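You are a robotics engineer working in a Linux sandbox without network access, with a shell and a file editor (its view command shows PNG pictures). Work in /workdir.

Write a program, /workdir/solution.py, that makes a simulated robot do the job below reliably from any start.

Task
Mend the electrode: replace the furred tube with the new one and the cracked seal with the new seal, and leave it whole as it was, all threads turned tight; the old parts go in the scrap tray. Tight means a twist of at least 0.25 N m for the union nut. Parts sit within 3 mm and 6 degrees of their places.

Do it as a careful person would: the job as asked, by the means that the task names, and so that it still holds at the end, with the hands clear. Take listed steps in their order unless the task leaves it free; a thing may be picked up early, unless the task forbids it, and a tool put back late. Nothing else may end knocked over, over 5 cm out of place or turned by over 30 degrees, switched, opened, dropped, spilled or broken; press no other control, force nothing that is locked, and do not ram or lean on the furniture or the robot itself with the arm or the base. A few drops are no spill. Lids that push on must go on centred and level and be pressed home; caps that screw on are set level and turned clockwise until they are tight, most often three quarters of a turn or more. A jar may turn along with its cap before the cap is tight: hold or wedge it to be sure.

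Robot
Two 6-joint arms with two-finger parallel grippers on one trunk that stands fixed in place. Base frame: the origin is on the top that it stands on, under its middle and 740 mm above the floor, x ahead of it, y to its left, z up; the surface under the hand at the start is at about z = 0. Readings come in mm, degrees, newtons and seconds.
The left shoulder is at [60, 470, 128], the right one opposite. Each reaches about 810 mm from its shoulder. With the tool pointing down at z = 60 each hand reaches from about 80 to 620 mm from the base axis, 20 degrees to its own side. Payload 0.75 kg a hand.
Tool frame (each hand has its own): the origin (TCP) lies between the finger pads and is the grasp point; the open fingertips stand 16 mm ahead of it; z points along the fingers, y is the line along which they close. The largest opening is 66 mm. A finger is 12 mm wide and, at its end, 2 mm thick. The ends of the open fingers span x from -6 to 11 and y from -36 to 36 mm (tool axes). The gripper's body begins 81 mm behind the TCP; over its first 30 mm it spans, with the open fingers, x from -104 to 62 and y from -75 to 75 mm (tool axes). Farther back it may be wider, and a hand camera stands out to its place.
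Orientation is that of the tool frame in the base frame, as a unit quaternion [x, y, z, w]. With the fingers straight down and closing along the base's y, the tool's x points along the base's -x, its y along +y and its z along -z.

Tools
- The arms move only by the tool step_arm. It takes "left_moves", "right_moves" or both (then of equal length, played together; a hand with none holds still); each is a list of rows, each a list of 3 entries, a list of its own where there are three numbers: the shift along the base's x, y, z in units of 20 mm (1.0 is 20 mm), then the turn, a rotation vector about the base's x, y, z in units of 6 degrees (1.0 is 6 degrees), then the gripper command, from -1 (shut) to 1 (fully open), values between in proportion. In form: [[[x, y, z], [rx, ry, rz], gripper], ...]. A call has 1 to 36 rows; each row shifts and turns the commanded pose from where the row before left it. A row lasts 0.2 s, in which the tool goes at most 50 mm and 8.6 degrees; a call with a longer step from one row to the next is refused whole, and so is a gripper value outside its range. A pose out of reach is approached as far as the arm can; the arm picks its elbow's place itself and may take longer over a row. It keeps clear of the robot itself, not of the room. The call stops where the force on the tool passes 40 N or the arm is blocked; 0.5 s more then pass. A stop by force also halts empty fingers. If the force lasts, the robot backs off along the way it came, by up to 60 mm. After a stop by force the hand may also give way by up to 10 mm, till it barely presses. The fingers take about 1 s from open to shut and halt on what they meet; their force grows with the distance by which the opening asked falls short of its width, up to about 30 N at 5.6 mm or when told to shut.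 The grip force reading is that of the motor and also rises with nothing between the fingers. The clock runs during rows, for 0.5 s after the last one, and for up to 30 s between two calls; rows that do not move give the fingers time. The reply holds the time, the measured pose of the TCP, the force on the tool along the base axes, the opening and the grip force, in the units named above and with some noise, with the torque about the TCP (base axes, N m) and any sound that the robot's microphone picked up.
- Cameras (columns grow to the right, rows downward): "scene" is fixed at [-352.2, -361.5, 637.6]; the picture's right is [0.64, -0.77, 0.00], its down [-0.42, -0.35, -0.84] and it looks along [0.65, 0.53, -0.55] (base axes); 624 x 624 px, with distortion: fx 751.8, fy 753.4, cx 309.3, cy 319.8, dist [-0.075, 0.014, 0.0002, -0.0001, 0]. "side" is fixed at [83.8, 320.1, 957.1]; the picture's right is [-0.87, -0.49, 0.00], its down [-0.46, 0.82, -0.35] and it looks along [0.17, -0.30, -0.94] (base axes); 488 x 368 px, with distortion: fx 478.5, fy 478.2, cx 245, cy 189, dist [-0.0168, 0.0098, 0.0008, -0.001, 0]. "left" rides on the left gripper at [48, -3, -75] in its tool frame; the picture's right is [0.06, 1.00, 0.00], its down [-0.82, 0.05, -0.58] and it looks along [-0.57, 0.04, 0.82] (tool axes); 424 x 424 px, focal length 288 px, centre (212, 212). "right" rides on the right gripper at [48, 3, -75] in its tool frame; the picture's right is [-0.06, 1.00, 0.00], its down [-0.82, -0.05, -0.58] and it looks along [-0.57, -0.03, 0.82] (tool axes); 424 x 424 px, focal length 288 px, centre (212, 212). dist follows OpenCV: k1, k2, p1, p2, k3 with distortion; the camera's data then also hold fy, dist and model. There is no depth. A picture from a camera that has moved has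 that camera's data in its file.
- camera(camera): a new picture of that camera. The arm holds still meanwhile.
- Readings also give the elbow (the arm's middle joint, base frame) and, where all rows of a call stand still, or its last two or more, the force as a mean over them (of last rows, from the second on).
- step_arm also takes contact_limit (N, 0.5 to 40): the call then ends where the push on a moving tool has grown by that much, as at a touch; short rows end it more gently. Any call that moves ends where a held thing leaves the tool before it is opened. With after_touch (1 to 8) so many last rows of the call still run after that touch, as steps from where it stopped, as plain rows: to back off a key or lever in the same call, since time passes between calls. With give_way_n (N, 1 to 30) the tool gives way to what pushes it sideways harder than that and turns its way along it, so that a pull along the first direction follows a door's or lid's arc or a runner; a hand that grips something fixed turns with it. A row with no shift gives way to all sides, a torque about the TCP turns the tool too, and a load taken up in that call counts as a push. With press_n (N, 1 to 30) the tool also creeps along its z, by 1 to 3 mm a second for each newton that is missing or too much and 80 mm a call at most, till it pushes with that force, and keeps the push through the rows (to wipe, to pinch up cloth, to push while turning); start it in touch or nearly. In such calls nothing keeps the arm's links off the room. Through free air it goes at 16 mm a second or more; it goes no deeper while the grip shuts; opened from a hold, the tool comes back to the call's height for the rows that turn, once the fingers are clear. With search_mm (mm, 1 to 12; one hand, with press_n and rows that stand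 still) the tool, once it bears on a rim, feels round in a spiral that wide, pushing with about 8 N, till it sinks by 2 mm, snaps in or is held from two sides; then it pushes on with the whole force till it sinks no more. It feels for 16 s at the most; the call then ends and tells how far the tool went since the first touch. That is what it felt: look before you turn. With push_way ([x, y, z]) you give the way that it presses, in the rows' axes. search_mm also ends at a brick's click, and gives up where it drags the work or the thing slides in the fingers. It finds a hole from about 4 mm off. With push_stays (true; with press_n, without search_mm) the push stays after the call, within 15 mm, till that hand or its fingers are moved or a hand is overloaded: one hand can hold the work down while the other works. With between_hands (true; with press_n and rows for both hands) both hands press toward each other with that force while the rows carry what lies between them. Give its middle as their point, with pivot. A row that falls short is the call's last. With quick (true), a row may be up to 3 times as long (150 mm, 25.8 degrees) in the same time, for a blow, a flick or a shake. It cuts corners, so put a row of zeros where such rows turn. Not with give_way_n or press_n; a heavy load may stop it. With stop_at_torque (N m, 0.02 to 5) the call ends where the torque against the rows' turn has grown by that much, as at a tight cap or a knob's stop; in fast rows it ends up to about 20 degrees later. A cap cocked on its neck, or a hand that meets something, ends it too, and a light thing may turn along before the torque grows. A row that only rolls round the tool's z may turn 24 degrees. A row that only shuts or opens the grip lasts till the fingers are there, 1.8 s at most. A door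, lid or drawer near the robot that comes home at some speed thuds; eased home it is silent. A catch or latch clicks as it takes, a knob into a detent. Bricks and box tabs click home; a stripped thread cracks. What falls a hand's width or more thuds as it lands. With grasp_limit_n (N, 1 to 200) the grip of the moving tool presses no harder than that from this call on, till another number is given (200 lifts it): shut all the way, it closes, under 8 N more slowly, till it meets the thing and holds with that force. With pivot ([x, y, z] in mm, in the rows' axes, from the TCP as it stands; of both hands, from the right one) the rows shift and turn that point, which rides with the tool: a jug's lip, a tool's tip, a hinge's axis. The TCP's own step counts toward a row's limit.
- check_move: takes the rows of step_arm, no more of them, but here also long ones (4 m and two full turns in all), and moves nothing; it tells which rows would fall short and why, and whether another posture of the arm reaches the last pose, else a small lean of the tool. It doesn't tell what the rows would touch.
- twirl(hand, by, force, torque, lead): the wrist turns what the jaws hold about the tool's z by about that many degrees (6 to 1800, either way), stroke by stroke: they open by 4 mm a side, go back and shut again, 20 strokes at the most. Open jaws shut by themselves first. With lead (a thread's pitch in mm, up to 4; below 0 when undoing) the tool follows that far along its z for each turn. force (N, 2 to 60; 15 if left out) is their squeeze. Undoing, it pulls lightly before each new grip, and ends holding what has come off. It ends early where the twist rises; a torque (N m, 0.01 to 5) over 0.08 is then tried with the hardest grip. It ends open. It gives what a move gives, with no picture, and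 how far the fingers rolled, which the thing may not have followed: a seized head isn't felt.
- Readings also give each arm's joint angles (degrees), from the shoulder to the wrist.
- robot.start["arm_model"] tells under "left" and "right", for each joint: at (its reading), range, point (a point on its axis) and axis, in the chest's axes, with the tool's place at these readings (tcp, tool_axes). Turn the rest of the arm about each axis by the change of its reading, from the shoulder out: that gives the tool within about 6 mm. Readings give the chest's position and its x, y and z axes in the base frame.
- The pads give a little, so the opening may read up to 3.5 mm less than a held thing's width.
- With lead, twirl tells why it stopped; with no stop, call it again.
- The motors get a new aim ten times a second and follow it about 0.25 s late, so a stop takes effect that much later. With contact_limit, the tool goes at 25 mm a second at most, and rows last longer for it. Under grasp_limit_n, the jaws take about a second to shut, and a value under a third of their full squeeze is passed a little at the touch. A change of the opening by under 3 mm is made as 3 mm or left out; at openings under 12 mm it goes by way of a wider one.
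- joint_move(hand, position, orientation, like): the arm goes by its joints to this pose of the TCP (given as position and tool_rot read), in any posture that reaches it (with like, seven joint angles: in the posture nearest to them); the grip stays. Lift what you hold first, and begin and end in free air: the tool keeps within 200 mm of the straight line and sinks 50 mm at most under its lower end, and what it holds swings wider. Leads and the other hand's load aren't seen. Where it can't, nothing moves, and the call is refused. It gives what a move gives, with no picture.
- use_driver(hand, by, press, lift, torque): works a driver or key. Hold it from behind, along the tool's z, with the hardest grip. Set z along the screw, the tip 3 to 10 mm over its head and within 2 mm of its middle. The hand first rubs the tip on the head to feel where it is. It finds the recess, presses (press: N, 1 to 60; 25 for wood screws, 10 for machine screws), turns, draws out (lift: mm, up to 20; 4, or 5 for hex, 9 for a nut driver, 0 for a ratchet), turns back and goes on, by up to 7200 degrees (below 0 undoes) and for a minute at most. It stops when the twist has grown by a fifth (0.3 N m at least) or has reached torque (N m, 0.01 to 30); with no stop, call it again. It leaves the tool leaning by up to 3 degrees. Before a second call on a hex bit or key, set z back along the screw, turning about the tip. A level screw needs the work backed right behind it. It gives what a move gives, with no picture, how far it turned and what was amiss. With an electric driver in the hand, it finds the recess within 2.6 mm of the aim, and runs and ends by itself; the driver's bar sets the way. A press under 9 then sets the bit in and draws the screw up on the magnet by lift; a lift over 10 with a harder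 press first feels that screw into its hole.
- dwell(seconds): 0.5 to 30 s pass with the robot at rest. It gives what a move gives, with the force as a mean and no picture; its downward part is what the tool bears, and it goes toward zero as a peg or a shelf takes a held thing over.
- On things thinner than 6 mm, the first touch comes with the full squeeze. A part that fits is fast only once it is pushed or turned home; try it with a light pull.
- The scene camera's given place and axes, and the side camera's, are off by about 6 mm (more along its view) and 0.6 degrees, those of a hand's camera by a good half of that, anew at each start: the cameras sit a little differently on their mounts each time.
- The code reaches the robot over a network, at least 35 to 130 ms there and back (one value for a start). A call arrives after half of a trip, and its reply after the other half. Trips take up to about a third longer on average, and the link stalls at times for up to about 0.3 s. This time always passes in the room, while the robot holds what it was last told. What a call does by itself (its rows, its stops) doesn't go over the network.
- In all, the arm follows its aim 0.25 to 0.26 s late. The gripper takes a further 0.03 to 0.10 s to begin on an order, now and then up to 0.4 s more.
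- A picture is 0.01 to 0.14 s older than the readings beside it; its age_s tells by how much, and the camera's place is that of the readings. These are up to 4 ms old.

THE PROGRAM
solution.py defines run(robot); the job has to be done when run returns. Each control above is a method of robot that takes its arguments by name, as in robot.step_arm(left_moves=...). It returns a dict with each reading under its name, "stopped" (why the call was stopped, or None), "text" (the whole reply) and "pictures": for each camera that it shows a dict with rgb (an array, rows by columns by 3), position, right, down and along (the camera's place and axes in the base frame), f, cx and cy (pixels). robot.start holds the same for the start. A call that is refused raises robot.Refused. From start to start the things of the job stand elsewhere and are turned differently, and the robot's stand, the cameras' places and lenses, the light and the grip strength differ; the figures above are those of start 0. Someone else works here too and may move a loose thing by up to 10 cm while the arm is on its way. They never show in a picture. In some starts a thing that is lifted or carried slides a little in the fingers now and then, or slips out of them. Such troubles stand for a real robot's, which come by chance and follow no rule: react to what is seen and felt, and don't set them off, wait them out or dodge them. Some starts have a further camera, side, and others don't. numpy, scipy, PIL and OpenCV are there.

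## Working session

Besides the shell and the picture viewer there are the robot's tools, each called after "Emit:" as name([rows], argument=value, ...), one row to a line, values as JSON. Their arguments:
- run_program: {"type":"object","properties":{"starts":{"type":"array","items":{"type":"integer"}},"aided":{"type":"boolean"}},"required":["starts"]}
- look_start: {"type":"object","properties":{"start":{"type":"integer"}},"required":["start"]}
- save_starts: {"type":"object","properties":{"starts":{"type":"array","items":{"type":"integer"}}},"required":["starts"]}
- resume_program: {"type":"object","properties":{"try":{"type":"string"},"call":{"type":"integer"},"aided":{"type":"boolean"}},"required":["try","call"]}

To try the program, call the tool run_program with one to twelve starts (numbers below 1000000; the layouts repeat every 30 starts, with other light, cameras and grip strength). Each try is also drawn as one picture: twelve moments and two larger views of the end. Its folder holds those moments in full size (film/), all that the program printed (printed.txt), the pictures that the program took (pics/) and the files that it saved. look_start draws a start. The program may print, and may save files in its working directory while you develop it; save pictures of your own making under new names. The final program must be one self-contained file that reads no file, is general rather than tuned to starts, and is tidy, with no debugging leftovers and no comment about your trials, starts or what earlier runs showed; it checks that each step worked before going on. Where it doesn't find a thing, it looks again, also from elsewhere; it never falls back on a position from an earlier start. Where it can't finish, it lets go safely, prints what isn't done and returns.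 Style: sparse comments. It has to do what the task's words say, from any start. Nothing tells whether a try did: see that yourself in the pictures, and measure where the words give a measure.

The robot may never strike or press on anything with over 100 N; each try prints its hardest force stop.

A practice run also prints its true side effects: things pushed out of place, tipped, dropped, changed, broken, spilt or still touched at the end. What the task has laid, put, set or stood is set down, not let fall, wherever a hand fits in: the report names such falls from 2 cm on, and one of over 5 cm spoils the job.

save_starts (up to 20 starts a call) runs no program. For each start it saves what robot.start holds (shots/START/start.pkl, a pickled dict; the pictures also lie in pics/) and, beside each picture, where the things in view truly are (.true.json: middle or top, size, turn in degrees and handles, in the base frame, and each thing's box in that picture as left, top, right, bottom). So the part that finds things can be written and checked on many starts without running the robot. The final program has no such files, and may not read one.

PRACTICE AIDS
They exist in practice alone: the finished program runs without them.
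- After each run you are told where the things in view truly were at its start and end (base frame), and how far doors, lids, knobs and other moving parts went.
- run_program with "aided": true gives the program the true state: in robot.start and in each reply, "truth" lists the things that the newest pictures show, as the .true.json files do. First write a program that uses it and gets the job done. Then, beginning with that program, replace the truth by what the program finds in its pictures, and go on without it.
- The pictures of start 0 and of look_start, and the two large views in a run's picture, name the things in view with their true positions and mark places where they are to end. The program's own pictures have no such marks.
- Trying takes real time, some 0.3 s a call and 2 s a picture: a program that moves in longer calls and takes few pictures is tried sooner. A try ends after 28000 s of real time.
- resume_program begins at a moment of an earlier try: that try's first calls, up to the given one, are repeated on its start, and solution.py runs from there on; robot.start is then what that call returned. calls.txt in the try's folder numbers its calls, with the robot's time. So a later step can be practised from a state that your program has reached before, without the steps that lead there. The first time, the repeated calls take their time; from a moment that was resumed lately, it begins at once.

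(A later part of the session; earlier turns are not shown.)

```bash
cd /workdir; sed -n '/park_head/,/scrap_tube/p' runs/036_start170/notes.txt | cut -c1-130 | sed -n 2,28p; for r in 140 170; do echo; sed -n '/return_head/,/tighten_nut/p' runs/036_start$r/notes.txt | grep -v " held " | cut -c1-130 | sed -n 5,34p;  sed -n '/fit_seal/,/return_head/p' runs/036_start$r/notes.txt | grep "sight holder" | cut -c1-100; done
```

```text
79 sight holder g 0.81 104.81 [-2.47, 1.9, -8.49, 6.16, -3.52, 1.27]  tube[140, -12, 49] t0 seal[140, -62, 17] t0 nut[159, 150, 98
82 sight holder g 0.82 104.69 [-2.75, 2.3, -8.72, 6.18, -3.46, 1.25]  tube[140, -12, 49] t0 seal[140, -62, 17] t0 nut[159, 150, 98
82 spot union nut 0.58 82.96 [-0.02, -0.03, 72.76] 0.05 tube[140, -12, 49] t0 seal[140, -62, 17] t0 nut[159, 150, 98] t0
82 nut 6.76 nut[159, 150, 98] t0
84 sight holder g 0.8 96.86 [-3.55, 2.18, -8.85, 6.19, -3.43, 1.22]  tube[140, -12, 49] t0 seal[140, -62, 17] t0 nut[159, 150, 98]
88 took head 19.5 9.9 [-0.71, 0.42, -1.13, 0.23, -0.33, -0.51] tube[140, -12, 49] t0 seal[140, -62, 17] t0 nut[159, 150, 98] t0
92 held 30 0.81 [-0.41, 0.19, -0.37, -0.06, -0.4, 0.0]
95 held 3 0.81 [0.99, -0.15, -0.4, 0.15, 1.23, -0.0]
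95 sight rest 2 0.95 177.98 [-7.87, 4.52, -8.6, 6.82, 2.34, 1.19] [-6.91, 4.85, 57.54] shank[245, 386, 105] t0
97 held 30 0.8 [0.16, -0.09, 0.11, 0.09, 0.22, -0.0]
97 sight rest 2 0.96 208.45 [-8.73, 3.08, -7.93, 6.67, 2.01, 0.67] [-1.18, -0.86, 33.59] shank[249, 380, 80] t1
99 held 30 0.8 [0.05, -0.0, 0.05, -0.0, 0.08, 0.0]
99 sight rest 2 0.96 215.15 [-8.82, 2.99, -8.08, 6.7, 1.86, 0.72] [0.43, 0.39, 31.19] shank[251, 381, 78] t2
100 lower [0.32, -0.62, 26.88] 0.12 [-0.5, -1.3, 1.0] shank[250, 380, 74] t2
101 lower [2.66, -1.29, 25.98] 0.54 [4.2, -1.2, 12.5] shank[251, 380, 73] t0
102 lower [-0.81, 0.01, 25.89] 0.99 [8.1, -5.0, 3.2] shank[249, 381, 73] t3
103 lower [1.88, -0.72, 25.71] 1.49 [-4.2, 5.4, 15.8] shank[250, 380, 73] t2
104 STOP step_arm stopped in row 3 (left hand): it sank and bears again, or is held from two sides; the commanded pose is now the 
104 SEARCH [-3.22, -0.07, 4.3] ['the left tool went since the first touch: [-3.7, -1.1, -20.7]', 'stopped in row 3 (left hand): it
109 sight rest 2 0.96 231.29 [-6.81, 4.14, -7.55, 6.73, 1.48, 1.5]  tube[140, -12, 49] t0 seal[140, -62, 17] t0 nut[251, 381, 31] 
109 spot head 0.96 118.97 [0.14, 0.17, 7.0] 0.35 tube[140, -12, 49] t0 seal[140, -62, 17] t0 nut[251, 381, 31] t0
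109 ===== scrap_tube 176.4

241 took head 19.5 9.8 [-0.85, 0.57, -1.05, -0.04, -0.33, 0.18] tube[160, 150, 83] t0 seal[160, 150, 85] t0 nut[249, 381, 31] t0
247 sight holder h [-8.42, 3.56, -9.72, 6.03, -3.14, 1.94] [-2.25, -3.99, 149.95] shank[160, 147, 198] t1
249 sight holder h [-8.42, 3.56, -9.72, 6.03, -3.14, 1.94] [0.64, -0.47, 131.21] shank[163, 150, 179] t1
252 sight holder h [-8.42, 3.56, -9.72, 6.03, -3.14, 1.94] [0.1, 0.49, 130.61] shank[162, 151, 179] t1
253 lower [1.79, -0.54, 124.79] 0.42 [5.3, -11.4, 0.9] shank[163, 150, 173] t1
254 lower [-0.29, -1.28, 123.97] 0.52 [2.8, -10.5, 5.9] shank[161, 150, 172] t1
255 lower [-0.32, -2.17, 123.77] 0.76 [1.8, -7.8, 12.0] shank[161, 150, 172] t1
256 lower [-0.34, -0.85, 123.87] 1.27 [1.4, -7.4, 13.5] shank[161, 151, 172] t1
256 AGAIN
258 sight holder h [-8.42, 3.56, -9.72, 6.03, -3.14, 1.94] [-0.73, 0.34, 129.58] shank[162, 151, 178] t1
261 sight holder h [-8.42, 3.56, -9.72, 6.03, -3.14, 1.94] [0.09, 0.44, 129.41] shank[162, 152, 178] t1
262 lower [0.31, 2.5, 124.06] 0.28 [4.2, -11.6, 1.2] shank[162, 154, 172] t0
263 lower [0.61, -0.6, 123.45] 0.72 [0.5, -3.2, 8.0] shank[162, 151, 172] t1
264 lower [0.26, -3.04, 123.05] 1.3 [1.9, -5.5, 11.3] shank[161, 149, 171] t1
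264 AGAIN
266 sight holder h [-8.42, 3.56, -9.72, 6.03, -3.14, 1.94] [1.41, -2.77, 129.98] shank[163, 149, 178] t1
269 sight holder h [-8.42, 3.56, -9.72, 6.03, -3.14, 1.94] [0.85, -1.89, 129.89] shank[163, 149, 179] t0
270 lower [-1.37, 1.59, 123.11] 0.31 [4.2, -12.6, 0.2] shank[161, 153, 172] t0
271 lower [0.59, -1.41, 117.4] 0.08 [-0.1, -0.7, 1.0] shank[163, 150, 166] t0
272 lower [0.98, -0.52, 110.1] 0.19 [3.1, -8.9, 0.4] shank[162, 150, 159] t1
273 lower [-0.41, -2.02, 105.59] 0.3 [-0.4, 0.7, -4.6] shank[161, 149, 154] t1
274 lower [1.36, -1.09, 101.89] 0.31 [-0.6, -2.8, 1.8] shank[162, 150, 151] t1
275 lower [-0.12, -1.48, 97.0] 0.04 [0.5, 0.4, 0.3] shank[161, 150, 146] t1
276 lower [0.12, -1.12, 93.69] 0.16 [0.7, -2.7, 1.6] shank[161, 150, 143] t1
278 sight holder h [-8.42, 3.56, -9.72, 6.03, -3.14, 1.94] [0.04, 0.14, 93.45] shank[161, 151, 142] t0
281 sight holder h [-8.42, 3.56, -9.72, 6.03, -3.14, 1.94] [0.7, 0.1, 91.88] shank[162, 151, 141] t0
282 lower [0.17, 1.36, 88.09] 0.24 [2.6, -5.0, 0.3] shank[161, 152, 137] t0
283 lower [-0.1, 0.74, 83.79] 0.38 [0.6, -1.0, 1.0] shank[161, 152, 133] t0
284 lower [-0.03, -0.8, 81.98] 0.05 [0.7, -2.5, 3.3] shank[160, 150, 131] t0
285 lower [-0.75, -0.29, 78.48] 0.13 [2.6, -5.9, 1.0] shank[160, 151, 127] t0
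214 sight holder 2 0.86 196.33 [-7.77, 4.5, -7.32, 6.7, -3.55, 2.25] [-1.65, -0.26, 145.08] seal[158
216 sight holder 2 0.89 208.25 [-7.93, 4.05, -6.89, 6.66, -3.62, 1.94] [0.54, -0.68, 134.23] seal[16
217 sight holder 2 0.88 207.0 [-7.76, 4.05, -7.2, 6.72, -3.58, 1.94] [0.7, -0.65, 133.92] seal[160, 
219 sight holder 2 0.78 149.43 [-10.01, 4.07, -6.72, 6.93, -3.06, 0.96] [-1.11, 0.52, 90.92] seal[15
222 sight holder 2 0.71 130.66 [-10.84, 3.87, -7.5, 7.05, -2.64, 0.86] [-1.01, -0.58, 87.36] seal[15
230 sight holder 2 0.8 163.31 [-7.75, 4.05, -4.86, 6.71, -3.83, 1.52]  tube[160, 150, 83] t0 seal[16

259 took head 19.5 10.1 [-1.97, -1.9, -0.91, -0.12, -0.47, 0.72] tube[159, 150, 83] t0 seal[160, 150, 85] t0 nut[251, 382, 31] t1
265 sight holder h [-3.55, 2.18, -8.85, 6.19, -3.43, 1.22] [-2.54, 0.4, 151.61] shank[160, 150, 199] t0
267 sight holder h [-3.55, 2.18, -8.85, 6.19, -3.43, 1.22] [0.18, 2.66, 133.77] shank[162, 152, 181] t0
278 sight holder h [-3.55, 2.18, -8.85, 6.19, -3.43, 1.22] [1.12, 0.31, 129.87] shank[163, 150, 177] t1
279 lower [0.7, -0.81, 126.26] 0.31 [1.3, -2.2, 1.4] shank[163, 149, 173] t1
280 lower [-0.32, -0.52, 124.97] 0.13 [2.1, -5.7, 3.5] shank[161, 149, 172] t1
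281 lower [-0.06, -1.58, 124.96] 0.47 [2.7, -10.0, 7.8] shank[162, 149, 172] t1
282 lower [-0.54, -0.62, 125.16] 1.21 [2.4, -7.7, 6.3] shank[161, 150, 172] t2
282 AGAIN
284 sight holder h [-3.55, 2.18, -8.85, 6.19, -3.43, 1.22] [1.48, -0.3, 132.2] shank[164, 150, 180] t0
291 sight holder h [-3.55, 2.18, -8.85, 6.19, -3.43, 1.22] [-0.41, -0.29, 130.73] shank[161, 149, 178] t0
292 lower [0.29, 1.29, 125.32] 0.21 [3.6, -12.6, 0.7] shank[162, 151, 172] t0
293 lower [0.64, 1.08, 122.72] 0.04 [0.9, -6.0, 1.4] shank[162, 151, 170] t0
294 lower [0.7, 0.44, 120.91] 0.19 [0.7, 1.7, -1.2] shank[162, 151, 168] t1
295 lower [-0.91, -1.34, 118.41] 0.44 [1.3, -0.6, 1.2] shank[161, 149, 166] t1
296 lower [0.86, -0.38, 118.31] 0.28 [0.0, -3.1, 0.0] shank[162, 150, 165] t1
297 lower [-0.16, 1.14, 112.32] 0.13 [2.0, -9.1, -0.3] shank[161, 151, 159] t0
298 lower [-0.32, 0.6, 108.71] 0.21 [1.6, -1.3, 1.7] shank[161, 151, 156] t1
299 lower [0.34, -0.04, 103.12] 0.13 [-0.4, 2.2, -2.8] shank[162, 150, 150] t0
300 lower [0.09, -0.25, 99.22] 0.11 [3.8, -8.0, -0.1] shank[161, 150, 146] t0
301 lower [0.39, -0.68, 95.72] 0.28 [4.5, -7.5, 0.3] shank[161, 149, 143] t1
302 lower [-0.31, 0.69, 93.22] 0.21 [1.8, -8.7, -0.5] shank[160, 151, 140] t0
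304 sight holder h [-3.55, 2.18, -8.85, 6.19, -3.43, 1.22] [0.45, -0.9, 97.31] shank[161, 149, 144] t1
311 sight holder h [-3.55, 2.18, -8.85, 6.19, -3.43, 1.22] [0.16, -0.17, 92.26] shank[160, 150, 139] t1
312 lower [0.34, 0.93, 87.86] 0.29 [1.2, -6.4, -0.9] shank[161, 151, 135] t1
313 lower [-0.29, -0.22, 83.76] 0.1 [-0.2, 0.7, -0.9] shank[160, 150, 131] t0
314 lower [-0.64, 0.33, 80.76] 0.11 [1.3, -2.7, 0.8] shank[159, 151, 128] t0
315 lower [-0.6, -0.09, 77.35] 0.22 [-1.0, -0.9, 1.2] shank[159, 150, 124] t0
316 lower [0.21, 0.06, 72.96] 0.03 [-0.6, -1.9, 2.1] shank[160, 150, 120] t0
317 lower [0.05, -0.2, 69.75] 0.17 [2.6, -4.0, 2.6] shank[160, 150, 117] t0
231 sight holder 2 0.81 168.86 [-2.36, 2.98, -7.43, 6.7, -3.62, 1.22] [-2.91, -2.26, 144.34] seal[15
233 sight holder 2 0.79 164.75 [-2.88, 2.77, -7.3, 6.57, -3.49, 0.88] [-0.61, -1.11, 134.25] seal[15
234 sight holder 2 0.75 154.39 [-2.71, 2.47, -7.36, 6.58, -3.5, 0.84] [-0.46, -1.36, 134.28] seal[15
236 sight holder 2 0.72 121.89 [-4.72, 2.75, -6.92, 6.85, -2.84, -0.08] [-0.76, -0.22, 89.94] seal[1
239 sight holder 2 0.71 117.61 [-5.21, 2.24, -7.26, 6.68, -2.65, 0.02] [-0.12, -0.56, 88.97] seal[15
248 sight holder 2 0.79 150.22 [-1.94, 3.12, -4.77, 6.61, -3.78, 0.57]  tube[159, 150, 83] t0 seal[1
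```

```bash
cd /workdir; ls; cat final.sh; wc -l src/*.py
```

```text
dev
final.sh
mk.sh
mont.py
pics
runs
sets
shots
sm.sh
solution.py
src
src_old
start0
summ.py
v
#!/bin/bash
cd /workdir; cat src/[a-h]_*.py | grep -v '^ *note(' > solution.py; python -m pyflakes solution.py 2>/dev/null; python -c "import ast;ast.parse(open('solution.py').read())"; grep -n -E 'note\(|seen\(|extra\(' solution.py; wc -l solution.py
   91 src/a_geom.py
  133 src/b_solid.py
  198 src/c_view.py
   33 src/d_model.py
  266 src/e_hand.py
   80 src/f_grasp.py
  827 src/g_job.py
   22 src/h_run.py
 1650 total
```

```bash
cd /workdir; cat src/g_job.py src/h_run.py
```

```text
# ---------------------------------------------------------------- the job

# Heights of a part's foot above the table.
HEAD_SEAT, TUBE_SEAT, SEAL_SEAT, PLATE, RAILS, TRAY_FLOOR = 66, 40, 82, 5.8, 14, 4
MOUTH, NUT_TRAVEL, NUT_GRIP, CLEAR, HEAD_CLEAR, OVER_ELECTRODE = 85, 7, 108, 140, 158, 215
ON_RAILS = np.array([0, -50])
# The twist (N m) aimed at, and the least that will do, with room for the wrist's friction.
FIRM, TIGHT = 0.5, 0.36
TRAY_GRID = np.array(list(itertools.product(range(-46, 47), range(-66, 67), (9.0,))))
TILTS = ((0, 0, 0), (3, 0, 0), (-3, 0, 0), (0, 3, 0), (0, -3, 0))

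ELECTRODE_HEAD = Part('head', HEAD, 19.2, 200, 81.5, 13, 2)
UNION_NUT = Part('union nut', NUT, 47.2, 200, 0, 0, 5)
FURRED_TUBE = Part('furred tube', OLD_TUBE, 7.8, 200, 60, 11, 5)
CRACKED_SEAL = Part('cracked seal', OLD_SEAL, 34.3, 8, 4.2, 13, 1.6)
FRESH_TUBE = Part('new tube', NEW_TUBE, 7.8, 200, 58, 11, 5)
FRESH_SEAL = Part('new seal', NEW_SEAL, 34.3, 8, 4.4, 13, 1.5)


class Job:
    def __init__(self, robot):
        self.link = Link(robot)
        self.hands = [Hand(self.link, 'left'), Hand(self.link, 'right')]
        self.holder, self.stand = Site('holder', HOLDER), Site('stand', STAND)
        self.rest, self.tray = Site('rest', REST), Site('tray', TRAY)
        self.sites = self.holder, self.stand, self.tray, self.rest
        self.active = self.held = self.main = None
        # Where each part was last standing.
        self.places = {ELECTRODE_HEAD: (self.holder, HEAD_SEAT, MIDDLE), FURRED_TUBE: (self.holder, TUBE_SEAT, MIDDLE),
                       CRACKED_SEAL: (self.holder, SEAL_SEAT, MIDDLE), FRESH_TUBE: (self.stand, PLATE, MIDDLE),
                       FRESH_SEAL: (self.stand, RAILS, ON_RAILS)}
        self.rise_of_nut, self.trim, self.mishaps = 0.0, np.zeros(3), 0
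        self.error_at_head = None
        # Points of the tray's floor that scrap covers, and the scrap that was let go there but not seen.
        self.litter, self.unseen = np.zeros((0, 3)), []

    def attempt(self, step, tries=4):
        """Runs a step; after a mishap it is run again from the state that is then found."""
        note('=====', step.__name__, self.link.last['clock'])
        for mishaps in range(tries):
            self.mishaps = mishaps
            try:
                if mishaps:
                    self.recover()
                return step()
            except Trouble as trouble:
                note('RETRY', trouble, seen(self, ''))
                if mishaps == tries - 1:
                    raise

    def recover(self):
        hand = self.active
        if hand:
            hand.send([], still=2)
            if self.held and not self.held.holds():
                site, z, xy = self.places[self.held.part]
                site.put(self.held.part, z, xy, play=4)
                self.held = None
            if not self.held:
                hand.relax()
                hand.set_grip(min(hand.width() + 16, OPEN))
            self.rise()

    # -------- looking

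    def park(self, hand, radius=240, swing=35):
        side = np.sign(hand.shoulder[1])
        hand.jump(tool_pose(hand.shoulder * [1, 1, 0] + radius * toward(-swing * side) + 320 * UP, -swing * side))

    def fixed_views(self):
        names = [name for name in self.link.robot.start['pictures'] if name not in ('left', 'right')]
        return [View(self.link.call('camera', camera=name)['pictures'][name]) for name in names]

    def more_views(self):
        free = [hand for hand in self.hands if not (self.held and self.held.hand is hand)]
        for (radius, swing), hand in itertools.product(((240, 35), (330, 50), (280, 75), (400, 80)), free):
            self.park(hand, radius, swing)
            view = hand.look()
            self.park(hand)
            yield view

    def find(self, site, views):
        best = 0.0, None
        for view in itertools.chain(views, self.more_views()):
            best = max(best, view.search(site.model(), (280, 0), 480), key=lambda b: b[0])
            note('find', site.name, best[0])
            if best[0] > 0.7:
                break
        if best[0] < 0.45:
            raise Trouble(f'the {site.name} was not found')
        site.T, site.errors = best[1], {}

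    def find_again(self, site):
        self.rise()
        self.park(self.active)
        self.find(site, self.fixed_views())

    def survey(self):
        self.holder.put(ELECTRODE_HEAD, HEAD_SEAT)
        self.stand.put(FRESH_TUBE, PLATE)
        for hand in self.hands:
            self.park(hand)
            if not hand.calibrate():
                self.park(hand, 280, 75)
                hand.calibrate()
                self.park(hand)
        views = self.fixed_views()
        for site in self.sites:
            self.find(site, views)
        self.stand.put(FRESH_SEAL, RAILS, ON_RAILS, play=10)
        self.main = self.plan(ELECTRODE_HEAD, [self.holder.at(CLEAR), self.rest.at(CLEAR)]).hand
        grasp = self.head_grasp()
        self.approach(self.rest, lambda: grasp.tool(self.rest.at(31)), 20)

    def occluders(self, view):
        """Finds the held part in the picture, and gives what it hides."""
        if not self.held:
            return []
        self.held.check()
        part, share = self.held.part, 0
        if part not in (FURRED_TUBE, CRACKED_SEAL):
            through = self.holder.loose.get(FRESH_TUBE, []) if part is FRESH_SEAL else []
            share = self.held.refit(view, placed(through, inv(view.T) @ self.holder.T))
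        if part is ELECTRODE_HEAD and share < 0.4:
            raise Trouble('the head is not seen in the fingers')
        return hiding(part.solids, inv(self.held.hand.mount) @ self.held.G, 1 if share > SURE else 4)

    def view_from(self, T, point, row=-0.37):
        """The tool's pose T, shifted to a safe height from which its camera has the point above the fingers."""
        camera = T @ self.active.mount
        ray = camera[:3, :3] @ (0, row, 1)
        height = self.headroom() + camera[2, 3] - T[2, 3]
        return pose(point + ray * (height - point[2]) / ray[2] - camera[:3, 3]) @ T

    def first_sight(self, site, attitude):
        """Finds a fixture with the active hand's camera; the first hand to do so places it."""
        hand, middle = self.active, site.middle()
        for k in range(6):
            self.travel(self.view_from(attitude, middle) @ pose((0, 0, -20 * (k % 3))))
            view = hand.look()
            others, solids, fits = self.occluders(view), site.model(), []
            for place, flip, tilt in itertools.product(view.footprints(solids[0], middle, 110), (0, 180), TILTS):
                W = place @ pose(rv=tilt) @ pose(rv=(0, 0, flip)) @ inv(solids[0].T)
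                if not site.errors or W[:3, 0] @ site.T[:3, 0] > 0.85:
                    fits.append(view.fit_solids(inv(view.T) @ W, solids, others, (9, 9, 9, 3, 3, 3), reach=12))
            fits = [f for f in fits if lean(view.T @ f[0]) < 14] or [(inv(view.T) @ site.T, 0, 0)]
            T, share, count = max(fits, key=lambda f: f[1] * f[2])
            seen_at = apply(view.on_level(T, 0), solids[0].T[:3, 3])
            note('first', site.name, share, count, seen_at - middle)
            if share > 0.55 and count > 70 and norm(seen_at - middle) < (30 if share < 0.75 else 50):
                if not site.errors:
                    # The heading that was seen from afar is the better one, but for a half turn.
                    heading = bearing((view.T @ T)[:3, 0])
                    off = (bearing(site.T[:3, 0]) - heading + 90) % 180 - 90
                    eye, level = view.T[:3, 3] * [1, 1, 0], pose(rv=(0, 0, heading + off * (abs(off) < 15)))
                    site.T = pose(eye - (level @ inv(T))[:3, 3] * [1, 1, 0]) @ level
                hand.correct(view, site.T @ inv(T))
                site.errors[hand] = hand.error
                return
            if share > 0.4:
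                middle = seen_at
            elif not site.errors:
                self.find_again(site)
                middle = site.middle()
        raise Trouble(f'the {site.name} is not seen from near by')

    def sight(self, site):
        """Corrects the active hand's pose by the fixture in its picture."""
        hand = self.active
        hand.error = site.errors[hand]
        view = hand.look()
        others, solids = self.occluders(view), site.model()
        if site is self.holder and self.held and self.held.part is ELECTRODE_HEAD:
            # The head hides the holder, but the arm stands as it did when it took the head from there.
            hand.error = self.error_at_head
            note('sight', site.name, 'h', hand.error, self.held.foot() - site.at(0), seen(self))
            return view

        def fit(W, shift, turn, reach):
            return view.fit_solids(inv(view.T) @ W, solids, others, np.r_[np.ones(3) * shift, [turn] * 3], reach=reach)

        glimpse = len(view.edges(placed(site.solids(), inv(view.T)), others)[0]) < 140
        fits = [fit(site.T, 6, 2, reach) for reach in (0, 24)]
        if glimpse:
            # A mere glimpse of the fixture tells a little of where the hand is, and less of how it leans.
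            narrow = fit(site.T, (3, 1, 1), 0.12, 0)
            fits = [narrow] + [f for f in fits if narrow[1] < SURE < f[1] and f[2] > 70]
        elif max(f[1] for f in fits) < 0.6:
            W = view.on_level(fit(site.T, 9, 3, 60)[0], 0)
            fits += [fit(W @ pose(rv=tilt), 9, 3, 12) for tilt in TILTS]
        T, share, count = max(fits, key=lambda f: f[1] * f[2] * (1.1 if f is fits[0] else 1))
        if share > 0.45 and count > 35:
            hand.correct(view, site.T @ inv(T))
            if count > 70:
                site.errors[hand] = hand.error
        elif not glimpse:
            del site.errors[hand]
            raise Trouble(f'lost sight of the {site.name}')
        note('sight', site.name, 'g' if glimpse else len(fits), share, count, hand.error, self.held.foot() - site.at(0) if self.held else '', seen(self))
        return view

    def spot(self, view, part, guesses, sigma, site, reach=0):
        """The pose of a loose part in a close view."""
        others = site.model(without=ELECTRODE_HEAD if part is UNION_NUT else part)
        others = placed(others[len(site.fixed) if part is FRESH_SEAL else 0:], inv(view.T) @ site.T)
        showing = view.showing(part.solids)
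        fits = [showing.fit_solids(T, part.solids, others, sigma, frame=T, reach=reach, step=1.5)
                for T in (inv(view.T) @ guess for guess in guesses)]
        T, share, count = max(fits, key=lambda f: f[1] * f[2])
        W = view.T @ T
        note('spot', part.name, share, count, W[:3, 3] - site.at(0), lean(W), seen(self))
        if share < 0.45 or count < 15:
            raise Trouble(f'the {part.name} is not where it was')
        return standing(W[:3, 3], self.active.outward(W[:3, 3]), W[:3, 2])

    # -------- moving

    def plan(self, part, feet, least=0, hands=None):
        """The hand and the tilt with which a part is best brought to these places, well within reach."""
        def merit(grasp):
            spare = min(grasp.hand.spare_reach(grasp.tool(foot)) for foot in feet)
            return min(spare, 45) + 0.5 * min(spare, 75) - grasp.tilt * (0.5 + grasp.tilt / 40)

        return max((Grasp(hand, part, tilt) for tilt in range(least, 40) for hand in hands or self.hands), key=merit)

    def clearance(self, hand, T, opening, sites):
        points = hand.bulk(T, opening)
        return min(solid.distance(points) for site in sites for solid in site.solids())

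    def use(self, hand):
        if self.active not in (None, hand):
            self.rise()
            self.park(self.active)
        self.active = hand

    def headroom(self):
        """The least height of the tool at which it and its load pass over everything."""
        if self.held:
            return max(self.held.G[2, 3], 16) + (HEAD_CLEAR if self.held.part is ELECTRODE_HEAD else CLEAR)
        return OVER_ELECTRODE if self.places[ELECTRODE_HEAD][0] is self.holder else CLEAR + 16

    def rise(self):
        hand = self.active
        if hand.pose()[2, 3] < self.headroom() - 5:
            hand.glide(raised(hand.pose(), self.headroom() - hand.pose()[2, 3]), speed=14)
        if not hand.command_known:
            hand.jump(hand.pose())

    def travel(self, goal):
        self.rise()
        self.active.glide(raised(goal, max(self.headroom() - goal[2, 3], 0)))
        if goal[2, 3] < self.headroom():
            self.active.glide(goal, speed=14)

    def approach(self, site, goal_of, back):
        """Brings the tool to where it is drawn back from the goal along its axis, and looks; each new try from elsewhere."""
        hand = self.active
        hand.error = site.errors.get(hand, hand.error)
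        hand.bias, hand.friction, self.trim = BIAS, FRICTION, np.zeros(3)
        if not self.held and hand.grip < OPEN:
            self.rise()
            hand.set_grip(OPEN)
        if hand not in site.errors:
            self.first_sight(site, goal_of())
        self.travel(goal_of() @ pose((0, 0, -back - 12 * self.mishaps)))
        return self.sight(site)

    def hover(self, grasp, site, where):
        """Comes down to just over a part that has the pose where, and looks."""
        goal = where @ inv(grasp.G)
        self.active.glide(raised(goal, 40), raised(goal, 12), speed=10)
        return self.sight(site)

    def take(self, grasp, site, where, lift=0):
        hand, part = self.active, grasp.part
        goal = raised(where @ inv(grasp.G), lift)
        hand.grip = part.width + 16
        hand.glide(goal, speed=4)
        for _ in range(4):
            hand.settle(goal, part.pad, across=1.3, height=1.0)
            if norm(hand.miss(goal, part.pad)[:3]) > 4:
                continue
            hand.relax()
            hand.set_grip(0, min(part.force, 12))
            miss = hand.miss(goal, part.pad)
            note('took', part.name, hand.width(), hand.read('grasp_force'), miss, seen(self))
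            if hand.width() > part.width + 2.5:
                goal = raised(goal, 0.7 * part.margin)
            elif abs(miss[2]) < part.margin:
                break
            hand.set_grip(part.width + 16)
        else:
            hand.command_known = False
            raise Trouble(f'the hand does not come to the {part.name}')
        grasp.check()
        if part.force > 12:
            hand.set_grip(0, part.force)
        grasp.G = inv(hand.pose()) @ where
        grasp.G[1, 3] -= apply(grasp.G, (0, 0, part.height))[1]
        self.held = grasp
        site.loose.pop(part, None)

    def bring(self, site, seat, z, back):
        """Carries the held part to over its seat, where it will be looked for if it slips out from now on."""
        grasp = self.held
        self.approach(site, lambda: grasp.tool(site.at(z)), back)
        self.places[grasp.part] = site, seat, MIDDLE

    def lower(self, site, seat, offset=(0, 0, 0)):
        """Lowers the held part step by step along the fixture's axis, until it goes no deeper."""
< truncated lines 311-550 >
....tray_tones(self.active.look())
        note('stays', (tones < 0.3).sum(), np.isfinite(tones).sum())
        if (tones < 0.3).sum() > len(self.litter) + 0.2 * np.isfinite(tones).sum() + 300:
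            raise Trouble('the tray does not stay in its place')
        self.places[self.held.part] = self.tray, TRAY_FLOOR, MIDDLE

    def check_tray(self, part):
        """Looks whether more of the tray's floor is covered than before."""
        self.rise()
        self.active.set_grip(OPEN)
        for tilt in (25, 35, 15):
            tones = self.tray_tones(self.over_tray(tilt))
            litter = TRAY_GRID[tones < 0.55 * np.nanmedian(tones)]
            note('litter', len(litter), len(self.litter), np.nanmedian(tones), np.isnan(tones).mean(), seen(self, 'tray', 'furred', 'cracked'))
            if len(litter) > len(self.litter) + 120:
                self.litter = litter
                return
        self.unseen.append(part.name)

    def fetch_scrap(self, part, lift):
        holder, z = self.holder, self.places[part][1]
        grasp = self.plan(part, [holder.at(z), self.tray.at(0) * 0.9 + holder.at(0) * 0.1])
        self.use(grasp.hand)
        self.approach(holder, lambda: grasp.tool(holder.at(z)), 55)
        self.hover(grasp, holder, self.upright(holder, z))
        self.take(grasp, holder, self.upright(holder, z))
        grasp.hand.glide(grasp.tool(holder.at(z + lift)), speed=7)

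    def tube_path(self, heading, side):
        """Poses of the tool that set the tube's foot on the tray's floor and lay the tube over."""
        grasp, hand = self.held, self.active
        end = apply(self.tray.T, (side, 0, TRAY_FLOOR + 3)) + 42 * toward(heading)

        def tool(angle, tilt, lift):
            pad = end + grasp.part.height * (UP * np.cos(np.radians(angle)) - toward(heading) * np.sin(np.radians(angle)))
            return tool_pose(pad + lift * UP, heading, tilt) @ pose(-grasp.part.pad)

        tilts = range(max(grasp.tilt + 15, 28), 60)
        tilt = next((t for t in tilts if hand.spare_reach(tool(t - grasp.tilt, t, 10)) > 25), 60)
        first = tilt - grasp.tilt
        over = [tool(first, tilt, 70) @ pose((0, 0, -30)), tool(first, tilt, 15)]
        return over + [tool(angle, tilt, -3) for angle in np.linspace(first, 78, 6)]

    def lay_tube(self):
        hand, tray = self.active, self.tray

        def merit(choice):
            path = self.tube_path(*choice)
            room = self.clearance(hand, path[-1], 20, (self.stand, self.holder, self.rest))
            turn = abs(wrap(choice[0] - hand.outward(tray.at(0))))
            return 3 * min(min(map(hand.ease, path)), 25) + 2 * min(room, 25) - turn / 4 - (turn > 110) * 100

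        headings = [bearing(tray.T[:3, 1]) + end + turn for end in (0, 180) for turn in range(-20, 21, 5)]
        path = self.tube_path(*max(itertools.product(headings, (-16, 16)), key=merit))
        self.into_tray(path[0])
        hand.glide(path[1])
        hand.glide(path[2], speed=5)
        hand.glide(*path[3:], speed=5, grasp_limit_n=8)
        note('laid', hand.width(), hand.pose()[:3, 3], path[-1][:3, 3], seen(self, 'furred', 'tray'))
        self.let_go(0)
        hand.glide(hand.pose() @ pose((0, 0, -50)), speed=10)

    def lay_seal(self):
        grasp, hand, litter = self.held, self.active, apply(self.tray.T, self.litter)

        def merit(T):
            """The seal lies clear of the tube, and the hand juts out little beyond the tray."""
            place = (T @ grasp.G)[:3, 3]
            free = np.percentile(np.linalg.norm(litter - place, axis=1), 2) if len(litter) else 0
            room = self.clearance(hand, T, OPEN, (self.stand,))
            jut = apply(T, BODY)[:, 0].max() / 4 + norm(place - self.tray.at(0)) / 6
            return 2 * min(free, 30) + 2 * min(hand.ease(T), 20) + min(room, 20) - jut

        places = apply(self.tray.T, list(itertools.product(range(-20, 21, 10), range(-36, 37, 12), (TRAY_FLOOR,))))
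        goal = max((grasp.tool(p, hand.outward(p) + turn) for p in places for turn in range(-45, 46, 15)), key=merit)
        self.into_tray(raised(goal, 90))
        hand.glide(raised(goal, 45))
        hand.glide(raised(goal, 2), speed=5)
        note('laid', hand.width(), apply(inv(self.tray.T), (goal @ grasp.G)[:3, 3]), bearing(-goal[:3, 0]), hand.outward(goal[:3, 3]), grasp.foot(), seen(self, 'cracked', 'furred', 'tray'))
        self.let_go(0)

    def scrap(self, part, lift, lay):
        if not self.held and self.places[part][0] is self.holder:
            self.fetch_scrap(part, lift)
        if self.held:
            self.over_tray()
            lay()
        self.check_tray(part)

    def scrap_tube(self):
        self.scrap(FURRED_TUBE, 55, self.lay_tube)

    def scrap_seal(self):
        self.scrap(CRACKED_SEAL, 18, self.lay_seal)

    # -------- the new parts

    def spot_tube(self, view, site, z):
        """The new tube's pose: it is either down in its socket or stands on the rim."""
        W = self.spot(view, FRESH_TUBE, [self.upright(site, z), self.upright(site, z + 19)], (0.7, 0.7, 3, 2, 2, 0.01), site)
        return self.upright(site, z) if W[2, 3] < z + 10 else W

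    def fetch_tube(self):
        site, z, _ = self.places[FRESH_TUBE]
        grasp = self.plan(FRESH_TUBE, [self.holder.at(70), site.at(z)])
        self.use(grasp.hand)
        where = self.spot_tube(self.approach(site, lambda: grasp.tool(site.at(z)), 60), site, z)
        self.hover(grasp, site, where)
        self.take(grasp, site, where)
        grasp.hand.glide(raised(grasp.hand.pose(), 30), speed=6)

    def fit_tube(self):
        if not self.held:
            self.fetch_tube()
        hand, holder = self.active, self.holder
        self.bring(holder, TUBE_SEAT, 92, 14)
        self.line_up(holder, 93, across=1.5)
        fingertips = apply(inv(self.held.G), (0, 0, 16))[2]
        self.insert(holder, 70, max(TUBE_SEAT, MOUTH + 4 - fingertips), 9, feel_from=np.inf)
        self.leave(play=2)
        hand.glide(raised(hand.pose(), 50), speed=10)
        if self.spot_tube(self.sight(holder), holder, TUBE_SEAT)[2, 3] > TUBE_SEAT + 1:
            raise Trouble('the new tube is not down in its seat')

    def resting(self, view, W, site):
        """A ring's pose W, slid along the line of sight until the ring lies on what is under it."""
        rim = np.array([15 * toward(a) for a in range(0, 360, 10)])
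        ray, flat = W[:3, 3] - view.T[:3, 3], view.on_level(inv(view.T) @ W, 0)
        if lean(W) < 12 and min(solid.distance(apply(flat, rim)) for solid in placed(site.fixed, site.T)) > 1:
            return flat
        for z in np.arange(22, -1, -0.25):
            T = pose(ray * (z - W[2, 3]) / ray[2]) @ W
            if headway(placed(site.fixed, site.T), apply(T, rim)) <= 0:
                break
        return T

    def spot_seal(self, view, site, guess):
        if guess[2, 3] > SEAL_SEAT - 1:
            return self.spot(view, FRESH_SEAL, [guess], (4, 4, 1.5, 8, 8, 0.01), site, 30)
        guess = pose(view.ring(NEW_SEAL, guess[:3, 3], 80)[1] - guess[:3, 3]) @ guess
        for sigma, reach in (((8, 8, 4, 8, 8, 0.01), 16), ((2, 2, 0.1, 8, 8, 0.01), 0)):
            guess = self.resting(view, self.spot(view, FRESH_SEAL, [guess], sigma, site, reach), site)
        note('rests', guess[:3, 3] - site.at(0), lean(guess))
        return guess

    def hunt_seal(self):
        """Looks for the new seal all over the table, and notes where it lies from the nearest fixture."""
        self.stand_back()
        for view in itertools.chain(self.fixed_views(), self.more_views()):
            quality, place = view.ring(NEW_SEAL, self.holder.at(0), 400)
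            note('hunt', quality, place, seen(self, 'new seal'))
            if quality > 0.4:
                break
        else:
            return
        site = min((self.holder, self.stand, self.rest), key=lambda site: norm(site.middle() - place))
        in_line = norm(np.cross(unit(place - view.T[:3, 3]), place - self.holder.at(SEAL_SEAT))) < 45
        if in_line and self.places[FRESH_SEAL][1] != SEAL_SEAT:
            self.places[FRESH_SEAL] = self.holder, SEAL_SEAT, MIDDLE
        else:
            self.places[FRESH_SEAL] = site, 0, apply(inv(site.T), place)[:2]
        for site in self.sites:
            site.loose.pop(FRESH_SEAL, None)

    def ring_grip(self, grasp, where):
        """The ring's pose, turned about its axis so that the fingers have room, and how much higher they must stay."""
        hand, foot = grasp.hand, where[:3, 3]
        solids = [solid for site in self.sites for solid in placed(site.model(without=FRESH_SEAL), site.T)]
        tall = [solid for solid in solids if not solid.low()]

        def merit(choice):
            T = raised(grasp.tool(foot, hand.outward(foot) + choice[0], where[:3, 2]), choice[1])
            points = np.vstack([hand.bulk(T, grasp.part.width + more) for more in (0, 3, 6, 10, 16)])
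            room = min(headway(solids, points) + 2, *(solid.distance(points) for solid in tall))
            return 10 * min(room, 3) + min(hand.spare_reach(T), 50) - abs(choice[0]) / 6 - 6 * choice[1]

        turn, lift = max(itertools.product(range(-90, 91, 15), (0, 1, 2)), key=merit)
        note('heading', turn, lift, merit((turn, lift)), grasp.tilt)
        return standing(foot, hand.outward(foot) + turn, where[:3, 2]), lift

    def seal_grasp(self):
        site, z, xy = self.places[FRESH_SEAL]
        return self.plan(FRESH_SEAL, [self.holder.at(86), site.at(z, xy)], 0, [self.active] if z == SEAL_SEAT else None)

    def fetch_seal(self):
        (site, z, xy), grasp = self.places[FRESH_SEAL], self.seal_grasp()
        self.use(grasp.hand)
        back = {SEAL_SEAT: 50, RAILS: 80}.get(z, CLEAR)
        view = self.approach(site, lambda: grasp.tool(site.at(z, xy - 25 * unit(xy))), back)
        try:
            where, lift = self.spot_seal(view, site, self.upright(site, z, xy)), 0
        except Trouble:
            self.hunt_seal()
            raise
        if z != SEAL_SEAT:
            where, lift = self.ring_grip(grasp, where)
        if back == CLEAR:
            grasp.hand.glide(raised(where @ inv(grasp.G), CLEAR))
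        guesses = [raised(where, more) for more in (0, 4, 8, -4)]
        close = self.spot(self.hover(grasp, site, where), FRESH_SEAL, guesses, (4, 4, 1.2, 2, 2, 0.01), site, 40)
        note('close', close[:3, 3] - where[:3, 3])
        self.take(grasp, site, pose(close[:3, 3] - where[:3, 3]) @ where, lift)
        grasp.hand.glide(raised(grasp.hand.pose(), 20), speed=6)

    def seal_off_seat(self):
        """Looks at the seal on the holder: a measure of its shift, lean and height, and the side where it hangs over."""
        hand, holder = self.active, self.holder
        hand.glide(raised(hand.pose(), 10), speed=5)
        hand.grip = OPEN
        hand.glide(self.seal_grasp().tool(holder.at(SEAL_SEAT + 25)), speed=6)
        W = self.spot_seal(self.sight(holder), holder, self.upright(holder, SEAL_SEAT))
        off = (W[:3, 3] - holder.at(0))[:2]
        return norm(off) / 1.3 + lean(W) / 6 + (W[2, 3] - SEAL_SEAT - 0.5) / 2.5, off + 12 * W[:2, 2]

    def nudge_seal(self, off):
        """Pushes the seal's overhanging side in with one finger, until the seal drops round the collar."""
        grasp, hand, holder = self.seal_grasp(), self.active, self.holder
        outward = hand.outward(holder.at(0))
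        T = grasp.tool(holder.at(SEAL_SEAT + 0.6), outward + np.clip((bearing(off) - outward) % 180 - 90, -50, 50))
        side = np.sign(T[:2, 1] @ off)
        hand.grip = grasp.part.width + 16
        hand.glide(raised(T, 12), T, speed=5)
        hand.settle(T, grasp.part.pad, across=1.3, height=1.0)
        hand.glide(T @ pose((0, -10.5 * side, 0)), speed=2)
        note('pushed', (bearing(off) - outward) % 180 - 90, hand.miss(T @ pose((0, -10.5 * side, 0)), grasp.part.pad), np.array(hand.read('ft_force')))
        hand.glide(T, speed=5)

    def fit_seal(self):
        if not self.held:
            self.fetch_seal()
        holder = self.holder
        self.bring(holder, SEAL_SEAT, 132, 14)
        self.line_up(holder, 133, across=2)
        self.line_up(holder, 88)
        self.lower(holder, SEAL_SEAT)
        self.leave(play=2, opening=0)
        for allowed in (1.4, 1.8, 2.0, 2.1):
            amiss, side = self.seal_off_seat()
            note('amiss', amiss, seen(self, 'new seal'))
            if amiss < allowed:
                return
            if amiss > 7 or allowed > 2:
                raise Trouble('the new seal is not in its seat')
            self.nudge_seal(side)

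    # -------- the end

    def stand_back(self):
        self.rise()
        self.park(self.active)

    def set_down(self):
        """Sets what is held on a free part of the table or, failing that, straight down."""
        grasp, hand = self.held, self.active
        solids = [solid for site in self.sites for solid in site.solids()]

        def merit(place):
            T = grasp.tool(place)
            points = np.vstack([hand.bulk(T, OPEN), place])
            room = min(solid.distance(points) for solid in solids)
            return 2 * min(room, 40) + min(hand.ease(T), 40) - abs(place[0] - self.holder.at(0)[0] + 20) / 2

        place = max((self.holder.at(0) + r * toward(a) for r in (110, 150) for a in range(0, 360, 20)), key=merit)
        with contextlib.suppress(Trouble):
            self.travel(grasp.tool(place + CLEAR * UP))
        with contextlib.suppress(Trouble):
            hand.glide(raised(hand.pose(), 18 - hand.pose()[2, 3]), speed=4, contact_limit=25)
        self.let_go()

    def give_up(self):
        with contextlib.suppress(Trouble):
            self.recover()
        with contextlib.suppress(Trouble):
            if self.held:
                self.set_down()
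        with contextlib.suppress(Trouble):
            if self.active:
                self.stand_back()


def run(robot):
    job = Job(robot)
    steps = [(job.survey, 'finding the things'),
             (job.undo_nut, 'undoing the union nut'),
             (job.park_head, 'standing the head in its rest'),
             (job.scrap_tube, 'laying the furred tube in the tray'),
             (job.scrap_seal, 'laying the cracked seal in the tray'),
             (job.fit_tube, 'fitting the new tube'),
             (job.fit_seal, 'fitting the new seal'),
             (job.return_head, 'putting the head back'),
             (job.tighten_nut, 'tightening the union nut'),
             (job.stand_back, 'taking the hands clear')]
    for done, (step, _) in enumerate(steps):
        try:
            job.attempt(step)
        except Trouble as trouble:
            job.give_up()
            print(f'Stopped: {trouble}. Not done:', ', '.join(name for _, name in steps[done:]) + '.')
            return
    print('The electrode is mended.', *(f'The {name} was let go in the tray, but not seen there.' for name in job.unseen))
```

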